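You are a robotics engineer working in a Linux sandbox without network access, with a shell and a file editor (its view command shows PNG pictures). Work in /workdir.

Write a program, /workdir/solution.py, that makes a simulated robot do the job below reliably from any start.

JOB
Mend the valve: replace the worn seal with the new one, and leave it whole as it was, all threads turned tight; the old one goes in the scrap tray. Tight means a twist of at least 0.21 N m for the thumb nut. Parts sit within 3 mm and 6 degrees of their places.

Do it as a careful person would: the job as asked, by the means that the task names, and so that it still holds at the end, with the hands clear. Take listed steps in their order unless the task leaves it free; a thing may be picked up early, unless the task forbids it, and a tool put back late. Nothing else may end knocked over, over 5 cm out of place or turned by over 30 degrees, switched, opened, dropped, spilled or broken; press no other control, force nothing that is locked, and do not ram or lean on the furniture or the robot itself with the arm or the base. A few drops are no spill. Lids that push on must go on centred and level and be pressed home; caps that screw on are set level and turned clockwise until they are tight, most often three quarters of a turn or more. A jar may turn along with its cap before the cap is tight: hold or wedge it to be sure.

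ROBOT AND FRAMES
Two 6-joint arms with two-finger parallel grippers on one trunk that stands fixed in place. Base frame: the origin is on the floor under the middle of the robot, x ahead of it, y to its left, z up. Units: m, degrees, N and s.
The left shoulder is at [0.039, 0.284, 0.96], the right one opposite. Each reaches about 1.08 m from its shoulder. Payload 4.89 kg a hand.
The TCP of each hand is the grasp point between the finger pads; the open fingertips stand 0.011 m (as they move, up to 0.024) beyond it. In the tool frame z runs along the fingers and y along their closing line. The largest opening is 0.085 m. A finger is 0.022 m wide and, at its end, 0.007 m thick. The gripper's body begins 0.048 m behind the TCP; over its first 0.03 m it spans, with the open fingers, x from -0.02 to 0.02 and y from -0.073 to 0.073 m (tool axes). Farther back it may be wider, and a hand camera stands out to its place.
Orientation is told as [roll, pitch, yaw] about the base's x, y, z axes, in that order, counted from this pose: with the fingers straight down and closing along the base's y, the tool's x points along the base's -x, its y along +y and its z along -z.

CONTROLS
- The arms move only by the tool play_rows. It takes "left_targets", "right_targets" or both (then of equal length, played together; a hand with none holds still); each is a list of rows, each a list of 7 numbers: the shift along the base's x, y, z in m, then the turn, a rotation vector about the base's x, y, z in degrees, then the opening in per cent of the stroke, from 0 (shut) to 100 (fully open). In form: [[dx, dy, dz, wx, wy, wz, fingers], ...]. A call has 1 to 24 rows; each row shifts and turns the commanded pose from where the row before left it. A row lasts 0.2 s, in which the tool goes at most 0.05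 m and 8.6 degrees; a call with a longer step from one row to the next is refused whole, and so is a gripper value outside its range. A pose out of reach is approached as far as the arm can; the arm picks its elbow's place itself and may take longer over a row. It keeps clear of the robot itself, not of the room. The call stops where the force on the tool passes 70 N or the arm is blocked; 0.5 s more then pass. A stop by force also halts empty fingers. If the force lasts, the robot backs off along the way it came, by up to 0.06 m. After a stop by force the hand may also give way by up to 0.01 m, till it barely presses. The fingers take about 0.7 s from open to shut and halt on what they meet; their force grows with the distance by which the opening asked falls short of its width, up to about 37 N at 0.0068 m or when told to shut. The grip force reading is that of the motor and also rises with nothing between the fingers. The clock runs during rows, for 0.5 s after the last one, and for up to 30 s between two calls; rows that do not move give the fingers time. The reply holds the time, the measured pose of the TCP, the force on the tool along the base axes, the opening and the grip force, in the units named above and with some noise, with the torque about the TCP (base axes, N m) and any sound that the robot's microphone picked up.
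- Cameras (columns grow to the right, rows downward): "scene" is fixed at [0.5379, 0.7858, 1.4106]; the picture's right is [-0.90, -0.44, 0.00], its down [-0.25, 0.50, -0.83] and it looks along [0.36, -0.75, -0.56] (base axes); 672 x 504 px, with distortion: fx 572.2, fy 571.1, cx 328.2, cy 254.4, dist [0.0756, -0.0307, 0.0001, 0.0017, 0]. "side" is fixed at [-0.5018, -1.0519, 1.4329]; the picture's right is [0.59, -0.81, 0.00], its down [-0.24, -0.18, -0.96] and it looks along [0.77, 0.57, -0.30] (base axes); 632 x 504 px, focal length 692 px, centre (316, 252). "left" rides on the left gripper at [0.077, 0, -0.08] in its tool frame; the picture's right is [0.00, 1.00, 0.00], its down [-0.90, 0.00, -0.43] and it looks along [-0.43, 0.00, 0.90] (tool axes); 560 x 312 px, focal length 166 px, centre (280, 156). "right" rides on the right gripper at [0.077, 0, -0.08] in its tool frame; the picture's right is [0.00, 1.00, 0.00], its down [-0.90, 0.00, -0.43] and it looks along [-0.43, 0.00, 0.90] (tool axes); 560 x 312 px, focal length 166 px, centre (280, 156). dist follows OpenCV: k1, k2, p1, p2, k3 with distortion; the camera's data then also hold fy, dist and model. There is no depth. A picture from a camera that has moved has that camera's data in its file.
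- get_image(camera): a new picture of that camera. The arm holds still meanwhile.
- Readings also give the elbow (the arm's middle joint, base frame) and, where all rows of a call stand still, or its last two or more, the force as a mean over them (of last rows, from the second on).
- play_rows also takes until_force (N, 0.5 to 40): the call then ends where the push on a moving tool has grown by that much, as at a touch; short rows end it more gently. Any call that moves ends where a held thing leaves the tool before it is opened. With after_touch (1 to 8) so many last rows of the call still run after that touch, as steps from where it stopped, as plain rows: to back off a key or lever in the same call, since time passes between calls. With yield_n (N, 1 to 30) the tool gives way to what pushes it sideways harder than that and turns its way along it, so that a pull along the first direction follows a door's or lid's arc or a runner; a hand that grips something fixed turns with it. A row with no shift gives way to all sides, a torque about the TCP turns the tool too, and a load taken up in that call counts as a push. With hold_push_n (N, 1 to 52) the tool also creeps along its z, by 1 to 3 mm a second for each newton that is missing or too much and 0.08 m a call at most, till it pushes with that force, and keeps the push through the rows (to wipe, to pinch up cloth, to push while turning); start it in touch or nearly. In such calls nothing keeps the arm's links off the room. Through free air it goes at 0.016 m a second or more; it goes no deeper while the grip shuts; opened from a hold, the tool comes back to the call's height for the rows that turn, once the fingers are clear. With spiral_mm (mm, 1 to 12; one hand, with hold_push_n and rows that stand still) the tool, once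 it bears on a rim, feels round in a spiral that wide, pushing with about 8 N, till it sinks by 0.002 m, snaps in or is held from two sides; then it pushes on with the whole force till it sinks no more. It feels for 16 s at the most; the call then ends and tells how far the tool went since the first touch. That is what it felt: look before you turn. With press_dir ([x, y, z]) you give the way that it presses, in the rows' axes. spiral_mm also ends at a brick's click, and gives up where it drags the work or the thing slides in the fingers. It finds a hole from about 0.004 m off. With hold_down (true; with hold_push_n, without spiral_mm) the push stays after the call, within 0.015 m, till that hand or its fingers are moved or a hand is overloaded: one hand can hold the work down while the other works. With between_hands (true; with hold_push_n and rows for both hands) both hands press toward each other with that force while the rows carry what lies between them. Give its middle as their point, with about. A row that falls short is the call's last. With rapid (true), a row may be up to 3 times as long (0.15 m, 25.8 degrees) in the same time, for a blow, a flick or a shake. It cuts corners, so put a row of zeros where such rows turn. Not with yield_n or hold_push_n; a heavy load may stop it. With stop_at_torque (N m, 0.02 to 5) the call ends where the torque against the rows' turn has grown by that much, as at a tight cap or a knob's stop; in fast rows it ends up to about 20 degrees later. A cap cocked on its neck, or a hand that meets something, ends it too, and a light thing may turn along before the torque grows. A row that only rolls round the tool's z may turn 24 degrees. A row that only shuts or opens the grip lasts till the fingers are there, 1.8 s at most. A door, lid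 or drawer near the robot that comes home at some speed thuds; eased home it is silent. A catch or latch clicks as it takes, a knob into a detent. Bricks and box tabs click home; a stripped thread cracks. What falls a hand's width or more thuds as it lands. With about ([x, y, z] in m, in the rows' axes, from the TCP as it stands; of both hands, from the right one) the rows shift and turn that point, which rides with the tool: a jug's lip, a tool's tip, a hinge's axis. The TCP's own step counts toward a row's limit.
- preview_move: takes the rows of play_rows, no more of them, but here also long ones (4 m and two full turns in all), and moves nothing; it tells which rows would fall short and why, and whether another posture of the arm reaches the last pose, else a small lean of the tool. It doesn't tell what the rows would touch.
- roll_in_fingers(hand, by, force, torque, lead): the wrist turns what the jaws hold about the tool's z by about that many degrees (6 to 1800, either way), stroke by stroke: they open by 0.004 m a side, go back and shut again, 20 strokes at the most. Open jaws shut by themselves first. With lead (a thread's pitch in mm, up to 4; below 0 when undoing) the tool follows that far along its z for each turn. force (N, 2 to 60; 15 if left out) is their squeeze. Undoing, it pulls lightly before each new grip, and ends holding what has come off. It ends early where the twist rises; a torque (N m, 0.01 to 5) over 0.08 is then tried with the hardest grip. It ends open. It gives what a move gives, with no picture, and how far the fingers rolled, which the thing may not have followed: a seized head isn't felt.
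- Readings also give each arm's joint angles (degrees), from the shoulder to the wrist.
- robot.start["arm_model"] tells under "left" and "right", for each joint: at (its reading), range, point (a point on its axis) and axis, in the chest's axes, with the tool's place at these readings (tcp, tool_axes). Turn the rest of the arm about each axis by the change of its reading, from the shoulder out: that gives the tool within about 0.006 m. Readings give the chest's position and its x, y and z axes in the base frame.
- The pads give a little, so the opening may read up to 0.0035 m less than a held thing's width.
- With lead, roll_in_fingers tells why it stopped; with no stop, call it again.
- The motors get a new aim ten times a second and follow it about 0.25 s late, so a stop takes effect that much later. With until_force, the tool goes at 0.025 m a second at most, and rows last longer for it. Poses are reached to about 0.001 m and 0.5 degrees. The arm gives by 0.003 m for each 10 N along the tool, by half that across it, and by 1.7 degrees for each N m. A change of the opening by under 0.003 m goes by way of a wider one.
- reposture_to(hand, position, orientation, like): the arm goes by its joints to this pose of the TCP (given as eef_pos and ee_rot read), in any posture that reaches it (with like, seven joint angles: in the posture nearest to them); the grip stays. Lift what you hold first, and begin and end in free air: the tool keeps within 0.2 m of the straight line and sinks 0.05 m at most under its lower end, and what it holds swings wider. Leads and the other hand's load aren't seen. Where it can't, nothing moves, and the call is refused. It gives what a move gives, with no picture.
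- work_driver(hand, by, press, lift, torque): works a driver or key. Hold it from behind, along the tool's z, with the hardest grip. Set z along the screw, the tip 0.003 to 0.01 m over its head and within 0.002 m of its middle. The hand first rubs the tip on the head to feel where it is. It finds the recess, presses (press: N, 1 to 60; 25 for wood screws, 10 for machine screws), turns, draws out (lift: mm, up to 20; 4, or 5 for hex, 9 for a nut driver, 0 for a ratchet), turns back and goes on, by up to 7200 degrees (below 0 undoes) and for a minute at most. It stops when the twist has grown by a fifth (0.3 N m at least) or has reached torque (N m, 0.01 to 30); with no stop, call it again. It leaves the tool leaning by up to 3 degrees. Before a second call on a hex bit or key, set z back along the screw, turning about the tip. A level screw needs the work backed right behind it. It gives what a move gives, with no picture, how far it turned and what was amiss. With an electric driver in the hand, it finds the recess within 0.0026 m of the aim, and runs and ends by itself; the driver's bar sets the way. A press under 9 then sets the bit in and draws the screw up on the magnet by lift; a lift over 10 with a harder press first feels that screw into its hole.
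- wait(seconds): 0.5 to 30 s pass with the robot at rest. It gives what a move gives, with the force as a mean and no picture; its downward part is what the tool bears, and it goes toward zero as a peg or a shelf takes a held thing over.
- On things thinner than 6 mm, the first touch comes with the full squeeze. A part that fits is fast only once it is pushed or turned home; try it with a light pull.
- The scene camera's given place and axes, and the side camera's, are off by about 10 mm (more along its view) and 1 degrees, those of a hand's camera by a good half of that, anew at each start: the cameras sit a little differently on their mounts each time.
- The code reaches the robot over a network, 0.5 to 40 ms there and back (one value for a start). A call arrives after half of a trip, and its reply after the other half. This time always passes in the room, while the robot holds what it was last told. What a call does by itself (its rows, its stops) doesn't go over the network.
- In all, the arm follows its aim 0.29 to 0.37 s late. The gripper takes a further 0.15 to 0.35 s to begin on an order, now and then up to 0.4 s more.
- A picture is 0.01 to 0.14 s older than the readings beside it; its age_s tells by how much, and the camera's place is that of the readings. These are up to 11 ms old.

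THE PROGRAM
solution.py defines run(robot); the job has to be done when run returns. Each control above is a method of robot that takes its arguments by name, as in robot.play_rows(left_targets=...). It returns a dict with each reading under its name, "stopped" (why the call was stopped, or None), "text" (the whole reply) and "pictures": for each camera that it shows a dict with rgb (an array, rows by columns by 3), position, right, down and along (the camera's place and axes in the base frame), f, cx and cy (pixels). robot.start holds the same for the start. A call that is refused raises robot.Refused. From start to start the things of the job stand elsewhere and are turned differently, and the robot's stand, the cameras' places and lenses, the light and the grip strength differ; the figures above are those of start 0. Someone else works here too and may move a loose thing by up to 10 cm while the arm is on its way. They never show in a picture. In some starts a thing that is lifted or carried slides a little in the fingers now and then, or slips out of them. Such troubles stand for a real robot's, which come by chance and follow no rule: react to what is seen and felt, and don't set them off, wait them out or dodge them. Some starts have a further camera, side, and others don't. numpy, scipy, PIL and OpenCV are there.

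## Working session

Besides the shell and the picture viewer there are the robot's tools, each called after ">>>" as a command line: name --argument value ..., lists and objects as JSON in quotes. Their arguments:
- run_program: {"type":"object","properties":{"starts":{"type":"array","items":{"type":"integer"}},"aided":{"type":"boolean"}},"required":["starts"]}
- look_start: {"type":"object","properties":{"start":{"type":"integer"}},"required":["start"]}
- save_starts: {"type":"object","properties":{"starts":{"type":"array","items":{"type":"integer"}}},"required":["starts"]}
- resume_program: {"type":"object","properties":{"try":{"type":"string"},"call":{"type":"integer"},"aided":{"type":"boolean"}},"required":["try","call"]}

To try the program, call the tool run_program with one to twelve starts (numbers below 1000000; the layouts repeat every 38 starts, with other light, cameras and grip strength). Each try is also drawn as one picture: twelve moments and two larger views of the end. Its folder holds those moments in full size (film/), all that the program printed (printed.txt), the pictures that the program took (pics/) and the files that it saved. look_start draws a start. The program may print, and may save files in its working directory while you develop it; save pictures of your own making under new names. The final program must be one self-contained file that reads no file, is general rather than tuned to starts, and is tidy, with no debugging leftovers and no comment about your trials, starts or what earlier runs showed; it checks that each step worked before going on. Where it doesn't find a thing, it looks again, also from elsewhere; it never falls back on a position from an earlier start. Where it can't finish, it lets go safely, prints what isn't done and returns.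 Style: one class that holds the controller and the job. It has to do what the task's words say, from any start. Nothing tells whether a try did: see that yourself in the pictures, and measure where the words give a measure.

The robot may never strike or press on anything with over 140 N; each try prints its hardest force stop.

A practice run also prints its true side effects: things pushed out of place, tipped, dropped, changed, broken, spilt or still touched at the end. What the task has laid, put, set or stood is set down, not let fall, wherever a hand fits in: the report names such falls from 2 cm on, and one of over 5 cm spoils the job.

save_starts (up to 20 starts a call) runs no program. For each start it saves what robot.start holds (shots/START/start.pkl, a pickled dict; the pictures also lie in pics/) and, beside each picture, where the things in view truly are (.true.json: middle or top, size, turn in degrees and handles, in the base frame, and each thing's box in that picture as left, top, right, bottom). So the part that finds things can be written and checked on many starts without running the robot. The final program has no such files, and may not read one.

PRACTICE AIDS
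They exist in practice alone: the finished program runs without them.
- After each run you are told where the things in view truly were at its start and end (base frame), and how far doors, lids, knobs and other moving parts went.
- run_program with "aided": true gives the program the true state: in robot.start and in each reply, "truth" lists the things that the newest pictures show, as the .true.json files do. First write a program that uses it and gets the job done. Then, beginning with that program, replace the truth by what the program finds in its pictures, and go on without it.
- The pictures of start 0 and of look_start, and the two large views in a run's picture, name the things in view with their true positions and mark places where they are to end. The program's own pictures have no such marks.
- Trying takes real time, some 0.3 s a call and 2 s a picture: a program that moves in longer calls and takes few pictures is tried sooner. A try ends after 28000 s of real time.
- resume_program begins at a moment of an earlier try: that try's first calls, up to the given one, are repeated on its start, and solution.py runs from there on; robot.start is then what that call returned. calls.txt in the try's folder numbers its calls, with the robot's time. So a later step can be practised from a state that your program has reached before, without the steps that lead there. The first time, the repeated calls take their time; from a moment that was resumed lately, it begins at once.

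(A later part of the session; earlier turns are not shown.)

```bash
cd /workdir && wc -l dev/vision.py dev/control.py dev/hooks.py dev/drops.py && cat dev/vision.py
```

```text
  513 dev/vision.py
  691 dev/control.py
   86 dev/hooks.py
   53 dev/drops.py
 1343 total
"""Replace the seal of a multiport valve with a two-armed robot.

The hand cameras are first calibrated on the closed valve. Every part is then found by its colour,
measured by fitting its edges, and measured once more in the fingers before it is fitted by touch.
Lengths are in m, angles in degrees, and poses are 4 x 4 matrices, told in the valve's frame.
"""
import cv2
import numpy as np
from numpy.linalg import inv, norm
from scipy.spatial import cKDTree
from scipy.spatial.transform import Rotation


# ---------------------------------------------------------------- poses

def pose(x=0.0, y=0.0, z=0.0, yaw=0.0, pitch=0.0, roll=0.0):
    """A shift, then turns about z, about the turned y and about the turned x."""
    result = np.eye(4)
    result[:3, :3] = Rotation.from_euler('xyz', [roll, pitch, yaw], degrees=True).as_matrix()
    result[:3, 3] = x, y, z
    return result


def twist(step):
    """The pose made of a shift and a rotation vector."""
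    result = np.eye(4)
    result[:3, :3] = Rotation.from_rotvec(step[3:], degrees=True).as_matrix()
    result[:3, 3] = step[:3]
    return result


def apply(frame, points):
    return points @ frame[:3, :3].T + frame[:3, 3]


def raised(frame, height):
    return pose(z=height) @ frame


def level(frame, yaw=0.0):
    return pose(*frame[:3, 3], yaw)


def distance(first, second):
    return norm((first - second)[:3, 3])


def sideways(first, second):
    return norm((first - second)[:2, 3])


def angle_between(first, second):
    return np.degrees(Rotation.from_matrix(first[:3, :3].T @ second[:3, :3]).magnitude())


def other(side):
    return 'left' if side == 'right' else 'right'


def yaw_of(frame):
    return np.degrees(np.arctan2(-frame[0, 1], frame[1, 1]))


def lean_of(frame):
    return np.degrees(np.arccos(np.clip(frame[2, 2], -1, 1)))


def wrap(angle, period=360.0):
    return (angle + period / 2) % period - period / 2


# ---------------------------------------------------------------- shapes

def circle(radius, z, x=0.0, y=0.0):
    """Edge points and their tangents, as rows of six numbers."""
    angle = np.linspace(0, 2 * np.pi, int(np.clip(radius * 2000, 12, 110)), endpoint=False)
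    cos, sin = np.cos(angle), np.sin(angle)
    return np.column_stack([x + radius * cos, y + radius * sin, z + 0 * cos, -sin, cos, 0 * cos])


def line(start, end):
    start, end = np.array(start, float), np.array(end, float)
    length = norm(end - start)
    count = max(4, int(length / 0.003))
    points = start + np.outer((np.arange(count) + 0.5) / count, end - start)
    return np.hstack([points, np.tile((end - start) / length, (count, 1))])


def rectangle(x0, x1, y0, y1, z):
    corners = [(x0, y0, z), (x1, y0, z), (x1, y1, z), (x0, y1, z)]
    return np.vstack([line(corners[i - 1], corners[i]) for i in range(4)])


def box(x0, x1, y0, y1, z0, z1):
    uprights = [line((x, y, z0), (x, y, z1)) for x in (x0, x1) for y in (y0, y1)]
    return np.vstack([rectangle(x0, x1, y0, y1, z0), rectangle(x0, x1, y0, y1, z1), *uprights])


def moved(edges, frame):
    return np.hstack([apply(frame, edges[:, :3]), edges[:, 3:] @ frame[:3, :3].T])


def cylinder(radius, z0, z1, x=0.0, y=0.0):
    """A solid: whether it is round, its lowest corner and its highest corner."""
    return True, np.array([x - radius, y - radius, z0]), np.array([x + radius, y + radius, z1])


def block(x0, x1, y0, y1, z0, z1):
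    return False, np.array([x0, y0, z0]), np.array([x1, y1, z1])


def hidden(solids, eye, points):
    """Which of the points lie behind one of the solids, seen from the eye."""
    rays = points - eye
    rays[np.abs(rays) < 1e-9] = 1e-9
    result = np.zeros(len(points), bool)
    for is_round, low, high in solids:
        low, high = low + 0.0003, high - 0.0003
        first, second = (low - eye) / rays, (high - eye) / rays
        enter, leave = np.minimum(first, second).max(1), np.maximum(first, second).min(1)
        if is_round:
            offset, flat = eye[:2] - (low + high)[:2] / 2, rays[:, :2]
            a, b = (flat ** 2).sum(1), flat @ offset
            root = np.sqrt(np.maximum(b ** 2 - a * (offset @ offset - (high[0] - low[0]) ** 2 / 4), 0))
            enter, leave = np.maximum(enter, (-b - root) / a), np.minimum(leave, (-b + root) / a)
        result |= (enter < leave) & (enter < 1) & (leave > 0)
    return result


def fingertip(opening):
    """How far the fingertips stand beyond the TCP."""
    return 0.024 - 0.013 * (opening / 0.085) ** 2.3


def gripper_solids(opening):
    """The gripper, a little oversize, in the hand's frame: z up along the fingers, x away from the camera."""
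    tip, gap = -fingertip(opening), opening / 2
    solids = [block(-0.03, 0.03, -0.08, 0.08, 0.046, 0.07)]
    for side in (1, -1):
        solids.append(block(-0.0125, 0.0125, *sorted([side * (gap - 0.0012), side * (gap + 0.011)]), tip - 0.0015, 0.05))
        solids.append(block(-0.016, 0.016, *sorted([side * (gap + 0.003), side * (gap + 0.022)]), tip + 0.026, 0.05))
        solids.append(block(-0.021, 0.021, *sorted([side * gap, side * (gap + 0.045)]), tip + 0.042, 0.06))
    return solids


def hand_outline(opening):
    """Points on the fingers, the gripper's body, the wrist and the camera, in the hand's frame."""
    gap = opening / 2
    rises, depths, widths = np.transpose([
        (0, 0.011, gap + 0.007), (0.025, 0.011, gap + 0.011), (0.05, 0.016, gap + 0.032), (0.08, 0.021, 0.053 + 0.55 * gap),
        (0.1, 0.038, 0.062 + 0.35 * gap), (0.15, 0.042, 0.045), (0.26, 0.065, 0.065)])
    points = [(x * np.interp(rise, rises, depths), y, rise - fingertip(opening))
              for rise in np.arange(0, 0.26, 0.01) for x in (-1, 0, 1)
              for y in np.linspace(-1, 1, 9) * np.interp(rise, rises, widths) if abs(y) > gap or rise > 0.065]
    return np.vstack([points, box(-0.093, -0.061, -0.016, 0.016, 0.064, 0.096)[:, :3]])


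# ---------------------------------------------------------------- the valve and its parts

# The valve's frame has its origin in the middle of the rim, x away from the robot and y along the two studs.
TABLE = -0.1
STUD_OFFSET, STUD_TOP = 0.08, 0.023
STUDS = (-STUD_OFFSET, STUD_OFFSET)


def relief(x, y):
    """The height of the valve's body, its pipes, its base plate and the table."""
    radius, heading = np.hypot(x, y), np.arctan2(y, -x)
    off_pipe = radius * abs(np.sin(np.radians(wrap(np.degrees(heading), 120))))
    return np.select([radius < 0.055, (radius < 0.072) | (np.hypot(x, abs(y) - STUD_OFFSET) < 0.016),
                      (radius < 0.105) & (off_pipe < 0.027), (abs(x) < 0.09) & (abs(y) < 0.11)],
                     [-0.028, 0, -0.033, -0.088], TABLE)


def lie(rest, grips, yaws=(0,)):
    """A way in which a part can lie: its pose on a level support, its grips and the turns to try when looking for it.

    A grip is the pose of the fingertips in the part's frame, and the part's width between them.
    """
    return dict(rest=rest, grips=grips, yaws=yaws)


def grips(width, height, turns=(0, 30, -30, 60, -60, 90, -90, 120, -120, 150, -150, 180), shift=0.0, frame=pose()):
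    return [(frame @ pose(yaw=turn) @ pose(shift, 0, height), width) for turn in turns]


def nut_lie(rest, turns, shift, yaws=(0,)):
    return lie(rest, grips(0.028, 0.0015, turns, shift, inv(rest)), yaws)


def handle_lie(roll, height, droop, hub_grips=()):
    lever_grips = grips(0.018, -0.002, (0, 180), frame=pose(-0.035, 0, 0.0167, roll=-roll))
    return lie(pose(z=height, pitch=-droop, roll=roll) @ pose(z=-0.0127), [*hub_grips, *lever_grips])


SPOKE = np.vstack([line((side, 0.015, 0.005), (side, 0.042, 0.005)) for side in (-0.0025, 0.0025)])
HANDLE_BLOCKS = [(-0.0137, 0.0137, -0.014, 0.014, 0, 0.0252), (-0.0846, -0.0152, -0.0079, 0.0079, 0.0087, 0.0247),
                 (0, 0.0266, -0.004, 0.004, 0.0118, 0.0201)]

# A part's frame is at its foot, turned as in the valve. `top` is the height of its main upper face, `footprint` tells
# which points of that plane it covers, and it looks the same after a turn by `period`. Its first lie is the upright
# one, whose first grip is the one to fit it with. A `righting` is a turn of the grip that takes it to another lie.
NUT = dict(
    colour='yellow', top=0.017, period=0, radius=0.0145,
    footprint=lambda x, y: np.hypot(x, y) < 0.0145,
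    solids=[cylinder(0.0144, 0.006, 0.017), cylinder(0.008, 0, 0.017)],
    edges=np.vstack([circle(0.0144, 0.017), circle(0.0029, 0.017), circle(0.0144, 0.006), circle(0.008, 0), circle(0.0029, 0)]),
    lies=[lie(pose(), grips(0.028, 0.004)),
          nut_lie(pose(0.0115, 0, 0.0135, pitch=-90), (0, 180), 0, range(0, 360, 30)),
          nut_lie(pose(z=0.017, pitch=180), range(0, 360, 30), 0.003)],
    rightings=[pose(pitch=90), pose(pitch=-90)])
COVER = dict(
    colour='blue', top=0.009, period=180, radius=0.094,
    footprint=lambda x, y: (np.hypot(x, y) < 0.068) | (np.hypot(x, abs(y) - STUD_OFFSET) < 0.0135),
    solids=[cylinder(0.068, 0, 0.009), cylinder(0.02, 0, 0.029)] + [cylinder(0.0135, 0, 0.009, y=y) for y in STUDS],
    edges=np.vstack([circle(0.068, 0.009), circle(0.02, 0.029), circle(0.0097, 0.029)]
                    + [circle(radius, 0.009, y=y) for y in STUDS for radius in (0.0135, 0.0037)]),
    lies=[lie(pose(), grips(0.04, 0.0135))], rightings=[])
ROTOR = dict(
    colour='grey', top=0.019, period=90, radius=0.052,
    footprint=lambda x, y: np.hypot(x, y) < 0.052,
    solids=[cylinder(0.0083, 0, 0.058), block(-0.0055, 0.0055, -0.0055, 0.0055, 0, 0.074)],
    edges=np.vstack([circle(0.052, 0.019), circle(0.0083, 0.058), rectangle(-0.0055, 0.0055, -0.0055, 0.0055, 0.074)]),
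    lies=[lie(pose(), grips(0.011, 0.06, (0, 90, -90, 180)), range(0, 90, 15))], rightings=[])
NEW_SEAL = dict(
    colour='red', top=0.005, period=60, radius=0.053,
    footprint=lambda x, y: (np.hypot(x, y) < 0.053) & (
        (abs(np.hypot(x, y) - 0.028) > 0.017) | (np.hypot(x, y) * abs(np.sin(3 * np.arctan2(x, y))) < 0.009)),
    solids=[cylinder(0.011, 0, 0.02)],
    edges=np.vstack([circle(0.053, 0.005), circle(0.045, 0.005), circle(0.011, 0.02)]
                    + [moved(SPOKE, pose(yaw=yaw)) for yaw in range(0, 360, 60)]),
    lies=[lie(pose(), grips(0.022, 0.0065))], rightings=[])
WORN_SEAL = dict(NEW_SEAL, colour='grey')
HANDLE = dict(
    colour='grey', top=0.022, period=360, radius=0.086,
    footprint=lambda x, y: (np.maximum(abs(x), abs(y)) < 0.014) | ((abs(y) < 0.007) & (x > -0.086) & (x < 0.029)),
    solids=[block(*size) for size in HANDLE_BLOCKS],
    edges=np.vstack([box(*size) for size in HANDLE_BLOCKS] + [rectangle(-0.006, 0.006, -0.006, 0.006, 0)]),
    lies=[handle_lie(0, 0.0141, 6.3, grips(0.028, 0.003, (0, 180))), handle_lie(90, 0.0147, 4.3), handle_lie(-90, 0.0147, 4.3),
          handle_lie(180, 0.0132, 1.5)],
    rightings=[pose(roll=60), pose(roll=-60)])
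TRAY = dict(
    colour='yellow', top=0.024, bottom=0.002, period=90, radius=0.106,
    footprint=lambda x, y: np.maximum(abs(x), abs(y)) < 0.075,
    solids=[],
    edges=rectangle(-0.075, 0.075, -0.075, 0.075, 0.025),
    lies=[lie(pose(), [])])
CLOSED_VALVE = dict(
    COVER,
    footprint=lambda x, y: np.hypot(x, y) < 0.068, period=0,
    solids=[cylinder(0.068, 0, 0.009), block(-0.016, 0.031, -0.016, 0.016, 0, 0.061),
            block(-0.089, 0, -0.011, 0.011, 0.038, 0.058)] + [cylinder(0.0143, 0, 0.026, y=y) for y in STUDS],
    edges=np.vstack([circle(0.068, 0.009)] + [circle(radius, 0.026, y=y) for y in STUDS for radius in (0.0142, 0.0033)]))


def outline(part, place):
    return apply(place, part['edges'][:, :3])


def lie_of(part, place):
    return max(part['lies'], key=lambda way: way['rest'][2, :3] @ place[2, :3])


def upright(part, place):
    return lie_of(part, place) is part['lies'][0]


def squared(part, place):
    """Of the poses that an upright part looks the same in, the one that is turned least."""
    yaw = wrap(yaw_of(place), part['period']) if part['period'] else 0
    return place @ pose(yaw=yaw - yaw_of(place)) if upright(part, place) else place


def lowest(part, place):
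    return min(place[2, 3], outline(part, place)[:, 2].min())


def stood(part, attitude, spot):
    """The pose of a part that is turned like attitude, with its lowest point at the height of a spot, over that spot."""
    return pose(*(spot - attitude)[:2, 3], spot[2, 3] - lowest(part, attitude)) @ attitude


def holding(grip, width, tilt=0):
    """A part's pose in the hand that has it at a grip, with the fingers leaning away from the camera by tilt."""
    sin, cos = np.sin(np.radians(tilt)), np.cos(np.radians(tilt))
    return inv(grip @ pose(-0.021 * sin, 0, fingertip(width) * cos + 0.011 * abs(sin), pitch=-tilt))


def covers(part, points):
    """Whether one of the points, given in the part's frame, is inside the part."""
    x, y, z = points.T
    return (part['footprint'](x, y) & (z > 0) & (z < part['top'])).any() or any(
        (((points > low) & (points < high)).all(1)
         & (norm(points[:, :2] - (low + high)[:2] / 2, axis=1) < ((high - low)[0] / 2 if is_round else 1))).any()
        for is_round, low, high in part['solids'])


# ---------------------------------------------------------------- pictures

def likeness(log):
    """For each colour, how much each pixel has it, from 0 to 1. Grey is what is cooler than the wooden table."""
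    red, green, blue = np.moveaxis(log, -1, 0)
    cool = blue - red - np.percentile(blue - red, 25)
    values = dict(blue=(blue - red - 0.1) / 0.25,
                  red=(red - green - np.maximum(green - blue, 0) - 0.12) / 0.25,
                  yellow=(2 * green - red - blue - 0.12) / 0.22,
                  grey=np.minimum((cool - 0.08) / 0.16, (0.85 - cool) / 0.15))
    return {colour: np.clip(value, 0, 1).astype(np.float32) for colour, value in values.items()}


def camera_of(picture):
    camera = pose(*picture['position'])
    camera[:3, :3] = Rotation.from_matrix(np.column_stack([picture['right'], picture['down'], picture['along']])).as_matrix()
    return camera


def make_view(picture, camera, hand=None, opening=None):
    """A picture made ready for measuring; hand is the pose of the hand that carries its camera."""
    rgb = picture['rgb']
    matrix = np.array([[picture['f'], 0, picture['cx'] - 0.5], [0, picture.get('fy', picture['f']), picture['cy'] - 0.5], [0, 0, 1]])
    if picture.get('dist') is not None:
        rgb = cv2.undistort(rgb, matrix, np.array(picture['dist'], float))
    light = rgb.astype(np.float32) + 12
    return dict(likeness=likeness(np.log(light)), tone=np.sqrt(light), matrix=matrix, camera=camera,
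                hand=hand, gripper=[] if hand is None else gripper_solids(opening))


def project(view, points, camera=None):
    local = apply(inv(view['camera'] if camera is None else camera), points)
    return (local @ view['matrix'].T)[:, :2] / np.maximum(local[:, 2:], 1e-3)


def in_sight(view, points):
    """Which points fall in the picture and clear of the gripper."""
    height, width = view['tone'].shape[:2]
    pixels = project(view, points)
    result = ((pixels > 3) & (pixels < [width - 4, height - 4])).all(1)
    if view['gripper']:
        to_hand = inv(view['hand'])
        result[result] = ~hidden(view['gripper'], apply(to_hand, view['camera'][:3, 3]), apply(to_hand, points[result]))
    return result


def behind_valve(eye, points):
    """Which of the points the valve's body hides."""
    rays = (eye - points) / norm(eye - points, axis=1, keepdims=True)
    x, y, z = (points + np.geomspace(0.003, 0.11, 18)[:, None, None] * rays).T
    return (z < relief(x, y) - 0.002).any(1)


def sample(image, pixels):
    pixels = pixels.astype(np.float32)
    return cv2.remap(image, pixels[..., 0], pixels[..., 1], cv2.INTER_CUBIC, borderMode=cv2.BORDER_REPLICATE)


def candidates(views, part, around, span, foot, count=3):
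    """Poses of an upright part with its foot at a given height, within span of a point: (score, pose), best first."""
    cell = max(part['radius'] / 40, span / 170, 0.0008)
    margin = 0.012 + 2 * cell
    half = int((part['radius'] + margin) / cell)
    axis = np.arange(-int(span / cell) - half, int(span / cell) + half + 1) * cell
    x, y = np.meshgrid(around[0] + axis, around[1] + axis, indexing='ij')
    planes = [np.column_stack([x.ravel(), y.ravel(), np.full(x.size, foot + part[face])]) for face in ('top', 'bottom') if face in part]
    seen, like = np.zeros((2, *x.shape), np.float32)
    for view in views:
        weight = np.min([in_sight(view, points) for points in planes], 0).reshape(x.shape) / len(views)
        seen += weight
        like += weight * np.min([sample(view['likeness'][part['colour']], project(view, points).reshape(*x.shape, 2))
                                 for points in planes], 0)
    u, v = np.meshgrid(*[np.arange(-half, half + 1) * cell] * 2, indexing='ij')
    yaws = np.arange(0, max(part['period'], 1), 6.0) - part['period'] / 2
    scores = []
    for yaw in np.radians(yaws):
        inside = part['footprint'](u * np.cos(yaw) + v * np.sin(yaw), v * np.cos(yaw) - u * np.sin(yaw))
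        away = cv2.distanceTransform((~inside).astype(np.uint8), cv2.DIST_L2, 3) * cell
        means = []
        for mask in (inside, (away > 0) & (away < margin)):
            kernel = (mask / mask.sum()).astype(np.float32)
            share = cv2.matchTemplate(seen, kernel, cv2.TM_CCORR)
            means.append(cv2.matchTemplate(like, kernel, cv2.TM_CCORR) / np.maximum(share, 0.6))
        scores.append(means[0] - means[1])
    best, turn = np.max(scores, 0), np.argmax(scores, 0)
    result = []
    for _ in range(count):
        i, j = np.unravel_index(best.argmax(), best.shape)
        if best[i, j] < 0.2:
            break
        result.append((best[i, j], pose(x[i + half, j + half], y[i + half, j + half], foot, yaws[turn[i, j]])))
        cv2.circle(best, (int(j), int(i)), half // 2, 0, -1)
    return result


def colour_share(view, part, place):
    """How much of a part's upper face, where it is in sight, has the part's colour."""
    x, y = np.meshgrid(*[np.linspace(-part['radius'], part['radius'], 50)] * 2)
    inside = part['footprint'](x, y)
    points = apply(place, np.column_stack([x[inside], y[inside], np.full(inside.sum(), part['top'])]))
    points = points[in_sight(view, points) & ~behind_valve(view['camera'][:3, 3], points)]
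    if len(points) < 0.25 * inside.sum():
        return 0.0
    return sample(view['likeness'][part['colour']], project(view, points)[None]).mean()


def overlap(view, part, place):
    """How well the silhouette of a part's solids and the patch of its colour in the picture coincide."""
    corners = project(view, outline(part, place))
    pixels = np.stack(np.meshgrid(*np.linspace(corners.min(0) - 6, corners.max(0) + 6, 50).T), -1)
    camera = inv(place) @ view['camera']
    far = apply(camera, np.insert(pixels.reshape(-1, 2), 2, 1, axis=1) @ inv(view['matrix']).T)
    inside = hidden(part['solids'], camera[:3, 3], far)
    like = sample(view['likeness'][part['colour']], pixels).ravel()
    return like[inside].sum() / (np.maximum(like, inside).sum() + 1)


def socket_shows(view, place):
    """Whether the upper face of the handle's hub has a dark middle."""
    face = raised(level(place @ pose(z=0.0127)), 0.013)
    tones = sample(view['tone'], project(view, apply(face, np.vstack([np.zeros(3), circle(0.0105, 0)[:, :3]])))[None])[0].mean(1)
    return tones[0] / np.median(tones)


def match_edges(view, part, place, camera, reach):
    """For each visible edge point: its index, the picture's edge within reach (pixels), its normal and strength."""
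    edges = moved(part['edges'], place)
    eye = apply(inv(place), camera[:3, 3])
    visible = in_sight(dict(view, camera=camera), edges[:, :3]) & ~hidden(part['solids'], eye, part['edges'][:, :3])
    if part is not CLOSED_VALVE:
        visible &= ~behind_valve(camera[:3, 3], edges[:, :3])
    index = np.flatnonzero(visible)
    if not len(index):
        return index, np.zeros((0, 2)), np.zeros((0, 2)), np.zeros(0)
    pixels = project(view, edges[index, :3], camera)
    tangent = project(view, edges[index, :3] + 1e-4 * edges[index, 3:], camera) - pixels
    tangent /= norm(tangent, axis=1, keepdims=True) + 1e-12
    normal = tangent[:, ::-1] * [1, -1]
    offsets = np.arange(-reach - 1, reach + 1.01, 0.25)
    across = pixels[:, None] + offsets[None, :, None] * normal[:, None]
    profile = np.median([sample(view['tone'], across + shift * tangent[:, None]) for shift in (-1, 0, 1)], axis=0)
    slope = norm(profile[:, 6:] - profile[:, :-6], axis=2)
    left, middle, right = slope[:, :-2], slope[:, 1:-1], slope[:, 2:]
    offsets = offsets[4:-4]
    merit = np.sqrt(middle) * (middle >= left) * (middle >= right) * np.exp(-(offsets / reach) ** 2)
    rows, peak = np.arange(len(index)), merit.argmax(1)
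    left, middle, right = left[rows, peak], middle[rows, peak], right[rows, peak]
    shift = offsets[peak] + 0.125 * np.clip((right - left) / np.maximum(2 * middle - left - right, 1e-6), -1, 1)
    return index, pixels + shift[:, None] * normal, normal, middle * (merit[rows, peak] > 0)


def fit(views, part, start, spread, frame=None, mount_spread=(0,) * 6, reaches=(6, 4, 2.5, 1.5, 1.5)):
    """Fit a part's pose, and the cameras' common mounting error, to the edges in the views.

    The spreads tell how far each may shift and turn, the part's in the axes of frame. Returns the pose,
    the mounting error and the share of the visible edges that the pictures bear out.
    """
    frame = start if frame is None else frame
    local = inv(frame) @ start
    scale = np.array([*spread, *mount_spread], float)
    free = np.flatnonzero(scale)

    def state(values):
        steps = np.zeros(12)
        steps[free] = values * scale[free]
        return frame @ twist(steps[:6]) @ local, twist(steps[6:])

    def misses(values):
        place, mount = state(values)
        return np.concatenate([
            ((project(view, apply(place, part['edges'][index, :3]), view['camera'] @ mount) - target) * normal).sum(1)
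            for view, (index, target, normal, _) in zip(views, matches)])

    values = np.zeros(len(free))
    for reach in reaches:
        place, mount = state(values)
        matches = [match_edges(view, part, place, view['camera'] @ mount, reach) for view in views]
        trust = np.clip(np.concatenate([match[3] for match in matches]) / 1.5, 0, 1) ** 2
        for _ in range(4):
            miss = misses(values)
            slopes = np.column_stack([(misses(values + 1e-3 * unit) - miss) / 1e-3 for unit in np.eye(len(free))])
            weighted = slopes.T * trust / (1 + (miss / (0.25 * reach)) ** 2)
            values = values - np.linalg.solve(weighted @ slopes + np.eye(len(free)), weighted @ miss + values)
    support = np.sum(np.minimum(4 * trust, 1) * np.exp(-(misses(values) / 0.8) ** 2)) / max(len(trust), 0.3 * len(part['edges']))
    return *state(values), support


FIRM, LOOSE = (0.004, 0.004, 0.0015, 0.7, 0.7, 5), (0.005, 0.005, 0.005, 6, 6, 8)     # spreads of a guess
LEDGES = (-0.088, -0.028, -0.012, 0, 0.012, 0.025, 0.04)        # heights at which a part may come to lie on the valve
LEANS = [pose()] + [pose(yaw=yaw, pitch=20) @ pose(yaw=-yaw) for yaw in range(0, 360, 60)]


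def recognise(views, part, starts, spread=FIRM, least=0.45):
    """The poses, fitted from the starts, that the views bear out in edges and colour; the best comes first."""
    found = []
    for start in starts:
        place, _, support = fit(views, part, start, spread, frame=level(start))
        share = min(colour_share(view, part, place) for view in views)
        if support > least and share > 0.5:
            found.append((support + 0.1 * share, place))
    return [place for _, place in sorted(found, key=lambda pair: -pair[0])]


def guesses(views, part, around, span, feet, count):
    """Poses in which a part may lie near a point, with its foot at one of some heights; on the valve also askew."""
    found = [candidate for foot in feet for candidate in candidates(views, part, around, span, foot, count)]
    found.sort(key=lambda candidate: -candidate[0])
    places = [place for _, place in found if place[2, 3] > relief(*place[:2, 3]) - 0.03][:count]
    return [level(place) @ lean @ pose(yaw=yaw_of(place) + yaw) @ way['rest'] for place in places
            for lean in (LEANS if place[2, 3] > TABLE and part is not NUT else LEANS[:1])
            for way in part['lies'] for yaw in way['yaws']]


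def guesses_on_table(view, part, span):
    eye, axis = view['camera'][:3, 3], view['camera'][:3, 2]
    return guesses([view], part, eye + axis * (TABLE - eye[2]) / axis[2], span, [TABLE], 6)
```

```bash
cd /workdir && sed -n 1,420p dev/control.py
```

```text
# ---------------------------------------------------------------- the job

STROKE = 0.085                  # the gripper's full opening
OUTWARD = {'left': 1, 'right': -1}
SHOULDER = {side: pose(0.039, 0.284 * sign) for side, sign in OUTWARD.items()}      # in the base frame
REST = {side: pose(0.5, 0.45 * sign, 1.15) for side, sign in OUTWARD.items()}       # likewise
WORKPLACE = pose(0.7, 0, 0.85)                                                      # likewise: the middle of the search
TRIES = 6

HOVER = 0.075                   # the hand looks at a part from this far behind its grip
CRUISE = 0.11                   # the empty hand travels at this height
AISLE = 0.05                    # and on the near side of this x, clear of the instruction card
GATE = 0.21                     # beyond this y, a hand that is low over the table is clear of the valve
GAPE = 0.02                     # the fingers open this much wider than the part
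TILTS = (0, 15, 25, 35, 45, -20, -35, -55)
CALIBRATION_VIEWS = [pose(z=0.2), pose(z=0.125, yaw=80), pose(0.06, z=0.12), pose(z=0.125, yaw=-80), pose(z=0.13, pitch=-28)]

PITCH = 0.001                   # of the studs' thread
THREAD = 0.0062                 # a nut rises this far before it is free
SWING = 280                     # the wrist's turn in one stroke
TIGHT, TIGHT_ENOUGH = 0.31, 0.25    # N m: the twist aimed at, and the least accepted when the fingers slip first
NUT_GRIP = NUT['lies'][0]['grips'][0]

# home: the part's place in the valve; entry: how far above it the part first meets another;
# parking: where it best waits on the table, as x and the distance sideways.
ITEMS = {
    'handle': dict(part=HANDLE, home=pose(z=0.0333, pitch=-2), entry=0.019, parking=(-0.02, 0.28)),
    'left nut': dict(part=NUT, home=pose(y=STUD_OFFSET, z=0.009), entry=0.014, parking=(0.04, 0.22)),
    'right nut': dict(part=NUT, home=pose(y=-STUD_OFFSET, z=0.009), entry=0.014, parking=(0.04, 0.22)),
    'cover': dict(part=COVER, home=pose(), entry=0.052, parking=(-0.02, 0.52)),
    'rotor': dict(part=ROTOR, home=pose(z=-0.023), entry=0.023, parking=(0.06, 0.38)),
    'worn seal': dict(part=WORN_SEAL, home=pose(z=-0.028), entry=0.028, parking=(0.04, 0.3)),
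    'new seal': dict(part=NEW_SEAL, home=pose(z=-0.028), entry=0.028, parking=(0, 0.3))}


class ValveMender:
    """Moves the arms, looks through their cameras and does the job. A step that fails raises RuntimeError."""

    def __init__(self, robot):
        self.robot = robot
        self.reading = robot.start
        self.side = 'left'                                      # the hand at work
        self.fingers = {side: STROKE for side in OUTWARD}       # the openings last asked for
        self.valve = {side: WORKPLACE for side in OUTWARD}      # the valve in the base frame, as each hand measures it
        self.mount = {side: inv(self.hand(side)) @ self.local(camera_of(robot.start['pictures'][side])) for side in OUTWARD}
        self.tray = None
        # place: where it was last known to be; sure: whether it should still lie so; held: its pose in the hand.
        self.items = {name: dict(item, name=name, place=None, sure=True, held=None) for name, item in ITEMS.items()}

    # ------------------------------------------------------------ arms

    def local(self, frame):
        """A pose in the base frame, told in the valve's."""
        return inv(self.valve[self.side]) @ frame

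    def hand(self, side=None):
        side = side or self.side
        roll, pitch, yaw = self.reading[side + '_ee_rot']
        return self.local(pose(*self.reading[side + '_eef_pos'], yaw, pitch, roll))

    def opening(self):
        return self.reading[self.side + '_opening']

    def torque(self):
        """The twist that resists a clockwise turn of the hand."""
        return self.reading[self.side + '_torque'][2]

    def bearing(self, frame):
        """The direction from the shoulder to a pose, which is the middle of the wrist's range of yaw there."""
        x, y = (frame - self.local(SHOULDER[self.side]))[:2, 3]
        return np.degrees(np.arctan2(y, x))

    def wrist(self, frame):
        """How far the hand, in a pose, is turned from the middle of its range."""
        return wrap(yaw_of(frame) - self.bearing(frame))

    def rows(self, steps):
        axes, percent = self.valve[self.side][:3, :3], 100 * self.fingers[self.side] / STROKE
        return [[*map(float, [*axes @ step[:3], *axes @ step[3:], percent])] for step in steps]

    def play(self, steps, **options):
        """Play steps made of a shift and a rotation vector; returns why they were stopped, if they were."""
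        for first in range(0, len(steps), 24):
            self.reading = self.robot.play_rows(**{self.side + '_targets': self.rows(steps[first:first + 24])}, **options)
            if self.reading['stopped']:
                break
        return self.reading['stopped']

    def way(self, start, end, step=0.04, turn=7.5):
        """Steps along the straight line between two poses, with the wrist turning the way that it can."""
        yaws = [self.bearing(frame) + self.wrist(frame) for frame in (start, end)]
        leans = Rotation.from_matrix([(pose(yaw=-yaw) @ frame)[:3, :3] for yaw, frame in zip(yaws, (start, end))])
        lean = (leans[1] * leans[0].inv()).as_rotvec(degrees=True)
        shift, swing = end[:3, 3] - start[:3, 3], yaws[1] - yaws[0]
        count = int(max(norm(shift) / step, (norm(lean) + abs(swing)) / turn)) + 1
        turns = [Rotation.from_euler('z', yaws[0] + swing * share, degrees=True)
                 * Rotation.from_rotvec(lean * share, degrees=True) * leans[0] for share in np.linspace(0, 1, count + 1)]
        return [[*shift / count, *(after * before.inv()).as_rotvec(degrees=True)] for before, after in zip(turns, turns[1:])]

    def feel(self, target, force, step=0.003):
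        """Go slowly toward a pose; tells whether the hand met something on the way."""
        return bool(self.play(self.way(self.hand(), target, step), until_force=force))

    def move(self, target, step=0.04):
        stopped = self.play(self.way(self.hand(), target, step))
        if stopped:
            raise RuntimeError(f'the {self.side} hand was stopped ({stopped})')

    def settle(self, target):
        """Go to a pose, and correct what the arm leaves over."""
        for _ in range(3):
            if np.abs(self.hand() - target)[:3, 3].max() < 0.0007 and angle_between(self.hand(), target) < 0.9:
                return
            self.move(target)
        if distance(self.hand(), target) > 0.003:
            raise RuntimeError(f'the {self.side} hand does not get to its place')

    def travel(self, target, height=CRUISE):
        """Go up to a height, along the aisle, and down to a pose."""
        here = self.hand()
        if sideways(here, target) > 0.04 or angle_between(here, target) > 20:
            in_aisle = abs(here - target)[1, 3] > 0.1
            for end, near in zip((here, here, target, target), (False, in_aisle, in_aisle, False)):
                corner = end.copy()
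                corner[0, 3], corner[2, 3] = min(end[0, 3], AISLE) if near else end[0, 3], max(end[2, 3], height)
                if distance(self.hand(), corner) > 0.004 or angle_between(self.hand(), corner) > 10:
                    self.move(corner)
        if distance(self.hand(), target) > 0.002 or angle_between(self.hand(), target) > 1:
            self.move(target)

    def gape(self, opening):
        if self.fingers[self.side] != opening:
            self.fingers[self.side] = opening
            self.play([np.zeros(6)])

    def reaches(self, target):
        """Whether the hand gets to a pose, coming along its fingers, with some reach to spare."""
        angle = np.radians(self.bearing(target))
        behind = pose(0.012 * np.cos(angle), 0.012 * np.sin(angle)) @ target @ pose(z=0.1)
        steps = self.way(self.hand(), behind, 0.5, 30) + [[*-0.1 * target[:3, 2], 0, 0, 0]]
        text = self.robot.preview_move(**{self.side + '_targets': self.rows(steps)})['text']
        return 'fall short' not in text

    def withdraw(self):
        """Take the hand at work up and out of the way."""
        rest = self.local(REST[self.side])
        if distance(self.hand(), rest) > 0.02:
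            self.travel(rest)

    def use(self, side):
        if side != self.side:
            self.withdraw()
            self.side = side

    # ------------------------------------------------------------ seeing

    def look(self):
        picture = self.robot.get_image(camera=self.side)['pictures'][self.side]
        return make_view(picture, self.hand() @ self.mount[self.side], self.hand(), self.opening())

    def look_from(self, viewpoint):
        self.travel(viewpoint)
        self.gape(STROKE)
        return self.look()

    @staticmethod
    def valve_in(view, around, yaws):
        """The closed valve's pose as one view shows it near a pose, or None."""
        found = [candidate for rise in np.arange(-0.06, 0.061, 0.015)
                 for candidate in candidates([view], CLOSED_VALVE, around[:3, 3], 0.1, around[2, 3] + rise, 1)]
        found.sort(key=lambda candidate: -candidate[0])
        fits = [fit([view], CLOSED_VALVE, place @ pose(yaw=yaw), (0.01, 0.01, 0.015, 0, 0, 6))
                for _, place in found[:4] for yaw in yaws]
        place, _, support = max(fits, key=lambda result: result[2], default=(None, None, 0))
        return place if support > 0.65 else None

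    def find_valve(self):
        """Find the valve's blue cover in all cameras at once, then look at it from straight above."""
        views = []
        for name, picture in self.robot.start['pictures'].items():
            camera = self.local(camera_of(picture))
            if name != 'side':
                views.append(make_view(picture, camera, camera @ inv(self.mount[name]) if name in OUTWARD else None, STROKE))
        self.use('right')
        for viewpoint in (None, pose(-0.05, -0.25, 0.4), pose(-0.05, 0.1, 0.4)):
            if viewpoint is not None:
                views.append(self.look_from(viewpoint))
            found = [candidate for height in np.arange(-0.25, 0.2, 0.02)
                     for candidate in candidates(views, CLOSED_VALVE, (0, 0), 0.4, height, 1)]
            if found:
                rough = max(found, key=lambda candidate: candidate[0])[1]
                self.move(raised(rough, 0.24))
                views.append(self.look())
                valve = self.valve_in(views[-1], rough, range(-80, 81, 10))
                if valve is not None:
                    self.valve = {side: WORKPLACE @ valve for side in OUTWARD}
                    return
        raise RuntimeError('the valve is not to be seen')

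    def calibrate(self, side):
        """Measure the valve's pose and the way a hand's camera really sits, from several sides."""
        self.use(side)
        views, sightings = [], []
        for viewpoint in CALIBRATION_VIEWS:
            view = self.look_from(viewpoint)
            seen = self.valve_in(view, pose(), [0])
            if seen is not None:
                views.append(view)
                sightings.append(seen[:3, 3])
        if len(views) < 4:
            raise RuntimeError(f'the {side} camera does not show the valve clearly')
        equations = np.vstack([np.hstack([np.eye(3), -view['camera'][:3, :3]]) for view in views])
        centre, offset = np.split(np.linalg.lstsq(equations, np.concatenate(sightings), rcond=None)[0], 2)
        for view in views:
            view['camera'] = view['camera'] @ pose(*offset)
        valve, error, support = fit(views, CLOSED_VALVE, pose(*centre), (0.01, 0.01, 0.01, 0, 0, 5),
                                    mount_spread=(0.01, 0.01, 0.01, 1, 1, 1))
        if support < 0.6:
            raise RuntimeError(f'the views of the {side} camera disagree')
        self.valve[side], self.mount[side] = self.valve[side] @ valve, self.mount[side] @ pose(*offset) @ error

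    def survey(self):
        """Look over the table on each side for the scrap tray and the new seal, and share the parts out between the hands."""
        seal = self.items['new seal']
        for x, y, z in ((0.03, 0.33, 0.2), (-0.03, 0.45, 0.15), (0.03, 0.2, 0.15), (-0.05, 0.33, 0.3)):
            for side in (self.side, other(self.side)):
                if self.tray is None or seal['place'] is None:
                    self.use(side)
                    view = self.look_from(pose(x, y * OUTWARD[side], z))
                    if self.tray is None:
                        self.tray = next(iter(recognise([view], TRAY, guesses_on_table(view, TRAY, 0.35), least=0.55)), None)
                    if seal['place'] is None:
                        seal['place'] = next(iter(recognise([view], NEW_SEAL, guesses_on_table(view, NEW_SEAL, 0.3), least=0.55)), None)
        if self.tray is None or seal['place'] is None:
            raise RuntimeError('the scrap tray or the new seal is not to be seen')
        for item in self.items.values():
            if item is not seal:
                item['place'] = item['home']
            across = (item['place'] if item is seal or item['part'] is NUT else self.tray)[1, 3]
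            item['side'] = 'left' if across > 0 else 'right'

    def find_tray(self):
        """Look at the tray anew from the aisle."""
        y = self.tray[1, 3]
        for viewpoint in (pose(AISLE, y, 0.15), pose(AISLE, y - 0.08, 0.2), pose(AISLE, y + 0.08, 0.25)):
            view = self.look_from(viewpoint)
            found = recognise([view], TRAY, [self.tray] + guesses_on_table(view, TRAY, 0.35), least=0.55)
            if found:
                self.tray = found[0]
                return
        raise RuntimeError('the scrap tray is not to be seen')

    @staticmethod
    def note(item, views, place):
        """Note an item's place; where it stands at home or on the table, its height and lean are known."""
        part = item['part']
        for support in (item['home'], raised(lie_of(part, place)['rest'], TABLE)):
            standing = pose(yaw=yaw_of(place @ inv(support))) @ support
            standing[:2, 3] = place[:2, 3]
            if distance(standing, place) < (0.0015 if part is NUT else 0.0035) and angle_between(standing, place) < 4:
                place = fit(views, part, standing, (0.002, 0.002, 0, 0, 0, 2), frame=level(standing), reaches=(3, 2, 1.5))[0]
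                break
        item['place'], item['sure'] = place, True

    def sightings(self, item, views, starts, least):
        """The poses that the views bear out for an item, leaving out those of its twin."""
        twins = [twin['place'] for twin in self.others(item) if twin['part'] is item['part'] and twin['sure']]
        return [place for place in recognise(views, item['part'], starts, LOOSE, least)
                if all(distance(place, twin) > 0.022 for twin in twins)]

    def inspect(self, item, rough):
        """Look closely, from two sides, at what may be the item; tells whether it is."""
        part, views, (x, y, z) = item['part'], [], rough[:3, 3]
        beyond = max(x - AISLE, 0)
        height = max(0.11, 1.4 * beyond)
        facing = pose(x - beyond, y, z + height, pitch=-np.degrees(np.arctan2(beyond, height)))
        for sign in (1, -1):
            viewpoint = facing @ pose(y=-0.02 * sign, yaw=35 * sign)
            while viewpoint[2, 3] < CRUISE and not self.clear(item, raised(viewpoint, -0.02), STROKE):
                viewpoint = raised(viewpoint, 0.02)
            views.append(self.look_from(viewpoint))
        feet = [TABLE, *(LEDGES if sideways(rough, pose()) < 0.15 else ())]
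        found = self.sightings(item, views, [rough] + guesses(views, part, (x, y), 0.05, feet, 3), 0.6)
        if found:
            self.note(item, views, found[0])
        return bool(found)

    def search(self, item):
        """Look for an item from above its last known place, then from higher up and from other places."""
        part, last = item['part'], item['place']
        x, y = min(last[0, 3], AISLE), last[1, 3]
        viewpoints = [(x, y, 0.12), (x - 0.06, y, 0.2), (x, y + 0.12, 0.14), (x, y - 0.12, 0.14), (-0.15, y, 0.14)]
        viewpoints += [(0.03, OUTWARD[self.side] * across, 0.2) for across in (-0.2, 0.0, 0.2, 0.4)]
        for viewpoint in viewpoints:
            view = self.look_from(pose(*viewpoint))
            starts = guesses_on_table(view, part, 0.25) + guesses([view], part, (0, 0), 0.13, LEDGES, 12 if part is NUT else 5)
            found = self.sightings(item, [view], starts, 0.5)
            for _ in range(2):
                if found:
                    if self.inspect(item, found[0]):
                        return
                    found = [place for place in found if sideways(place, found[0]) > 0.04]
        item['side'] = other(self.side)
        raise RuntimeError(f"the {item['name']} is not to be seen")

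    def find(self, item):
        """See where an item is now."""
        place, found = item['place'], []
        if item['sure']:
            if sideways(self.hand(), place) > 0.1:
                self.travel(pose(min(place[0, 3], AISLE), place[1, 3], 0.12))
            view = self.look()
            found = recognise([view], item['part'], [place])
        if found:
            self.note(item, [view], found[0])
        else:
            self.search(item)
        return item['place']

    def check_hold(self, item):
        if self.opening() < 0.004:
            raise RuntimeError(f"the {item['name']} has slipped out of the fingers")

    def measure_hold(self, item):
        """See how the item sits in the fingers now."""
        self.check_hold(item)
        view, part, hand = self.look(), item['part'], self.hand()
        pads = hand @ pose(z=-0.016)
        spread = (0.003, 0.0007, 0.003, 0.7, 4, 4 if part['period'] in (60, 180) else 0.3)      # flats can't turn in the fingers
        slides = [pose()] + [pose(x, 0, z, 0, pitch) for x in (-0.005, 0, 0.005) for z in (0, -0.006) for pitch in (-12, 0, 12)]
        best, best_support = None, 0.45
        for slide in slides:
            place, _, support = fit([view], part, pads @ slide @ inv(pads) @ hand @ item['held'], spread, frame=pads)
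            if support > best_support and colour_share(view, part, place) > 0.3:
                best, best_support = place, support + 0.03
            if best_support > 0.7:
                break
        if best is None:
            raise RuntimeError(f"the {item['name']} is not seen in the fingers")
        item['held'] = inv(hand) @ best

    # ------------------------------------------------------------ planning

    def others(self, item):
        return [thing for thing in self.items.values() if thing is not item and thing['place'] is not None]

    def parking(self, item):
        """A free spot on the table, on the side of the hand at work."""
        part, sign = item['part'], OUTWARD[self.side]
        taken = cKDTree(np.vstack([outline(TRAY, self.tray)] + [outline(thing['part'], thing['place']) for thing in self.others(item)])[:, :2])
        wish = pose(item['parking'][0], sign * item['parking'][1], TABLE)
        depth = part['edges'][:, 0]
        spots = [pose(x, sign * y, TABLE) for x in np.arange(-0.06, 0.09, 0.02) for y in np.arange(0.22, 0.55, 0.02)
                 if x + depth.min() > -0.11 and x + depth.max() < 0.12]
        return min(spots, key=lambda spot: distance(spot, wish) + 20 * max(0, 0.033 - taken.query(outline(part, spot)[:, :2])[0].min()))

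    def clear(self, item, hand, opening):
        """Whether the hand, in a pose, keeps off the table, the valve, the card and the other parts."""
        points = apply(hand, hand_outline(opening))
        return ((points[:, 2] > relief(*points[:, :2].T) - 0.0008).all()
                and (hand @ pose(z=0.24))[0, 3] < max(hand[0, 3], AISLE) + 0.04
                and not any(covers(thing['part'], apply(inv(thing['place']), points)) for thing in self.others(item)))

    def plan(self, item, goal):
        """Choose how to grip an item and where to take it: its pose in the hand, its width, and that place.

        The place is the goal if that can be done, else one on the table where the item lies better than now.
        """
        part, place, spot = item['part'], item['place'], self.parking(item)
        way, yaws, options, known = lie_of(part, place), range(-150, 181, 30), [], {}
        for index, (grip, width) in enumerate(way['grips']):
            ends = [(0, goal)] if upright(part, place) and index == 0 else []
            ends += [(1000, stood(part, pose(yaw=yaw) @ righting @ inv(grip), spot)) for righting in part['rightings']
                     if (righting @ inv(grip))[2, 2] > way['rest'][2, 2] + 0.3 for yaw in yaws]
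            ends += [(2000 + 3 * abs(yaw), spot @ pose(yaw=yaw) @ way['rest']) for yaw in yaws]
            for tilt in TILTS:
                held = holding(grip, width, tilt)
                for cost, end in ends:
                    hands = [frame @ inv(held) for frame in (place, end)]
                    if all(lean_of(hand) < 66 and abs(self.wrist(hand)) < 155 for hand in hands):
                        cost += abs(tilt - 5) + sum(0.04 * lean_of(hand) ** 2 + 0.3 * abs(self.wrist(hand)) for hand in hands)
                        options.append((cost, held, width, end, hands))

        def within_reach(hand):
            key = hand.round(4).tobytes()
            if key not in known:
                known[key] = self.reaches(hand)
            return known[key]

        for _, held, width, end, (grasp, arrival) in sorted(options, key=lambda option: option[0]):
            if (self.clear(item, arrival, width + 0.005) and self.clear(item, grasp, width)
                    and all(self.clear(item, grasp @ pose(z=back), width + GAPE) for back in (0, HOVER / 2, HOVER))
                    and within_reach(grasp) and within_reach(arrival)):
                return held, width, end
        item['side'] = other(self.side)
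        raise RuntimeError(f"the {self.side} hand does not get at the {item['name']}")

    # ------------------------------------------------------------ handling

    def approach(self, item, goal):
        """Come to just over an item, following it if it has been moved; returns the plan for it."""
        for _ in range(TRIES):
            place = item['place'] = squared(item['part'], item['place'])
            held, width, end = self.plan(item, goal)
            hover = place @ inv(held) @ pose(z=HOVER)
            self.gape(width + GAPE)
            self.travel(hover)
            seen = self.find(item)
            if distance(seen, place) < 0.01 and angle_between(seen, place) < 8 and distance(self.hand(), hover) < 0.01:
                return held, width, end
        raise RuntimeError(f"the {item['name']} does not stay in its place")

    def descend(self, item, grasp):
        """Bring the open fingers down round an item."""
        if self.feel(grasp @ pose(z=0.028), 8, 0.005) or self.feel(grasp, 6, 0.005) and distance(self.hand(), grasp) > 0.003:
            raise RuntimeError(f"something is in the way of the {item['name']}")

    def close_on(self, item, width):
```

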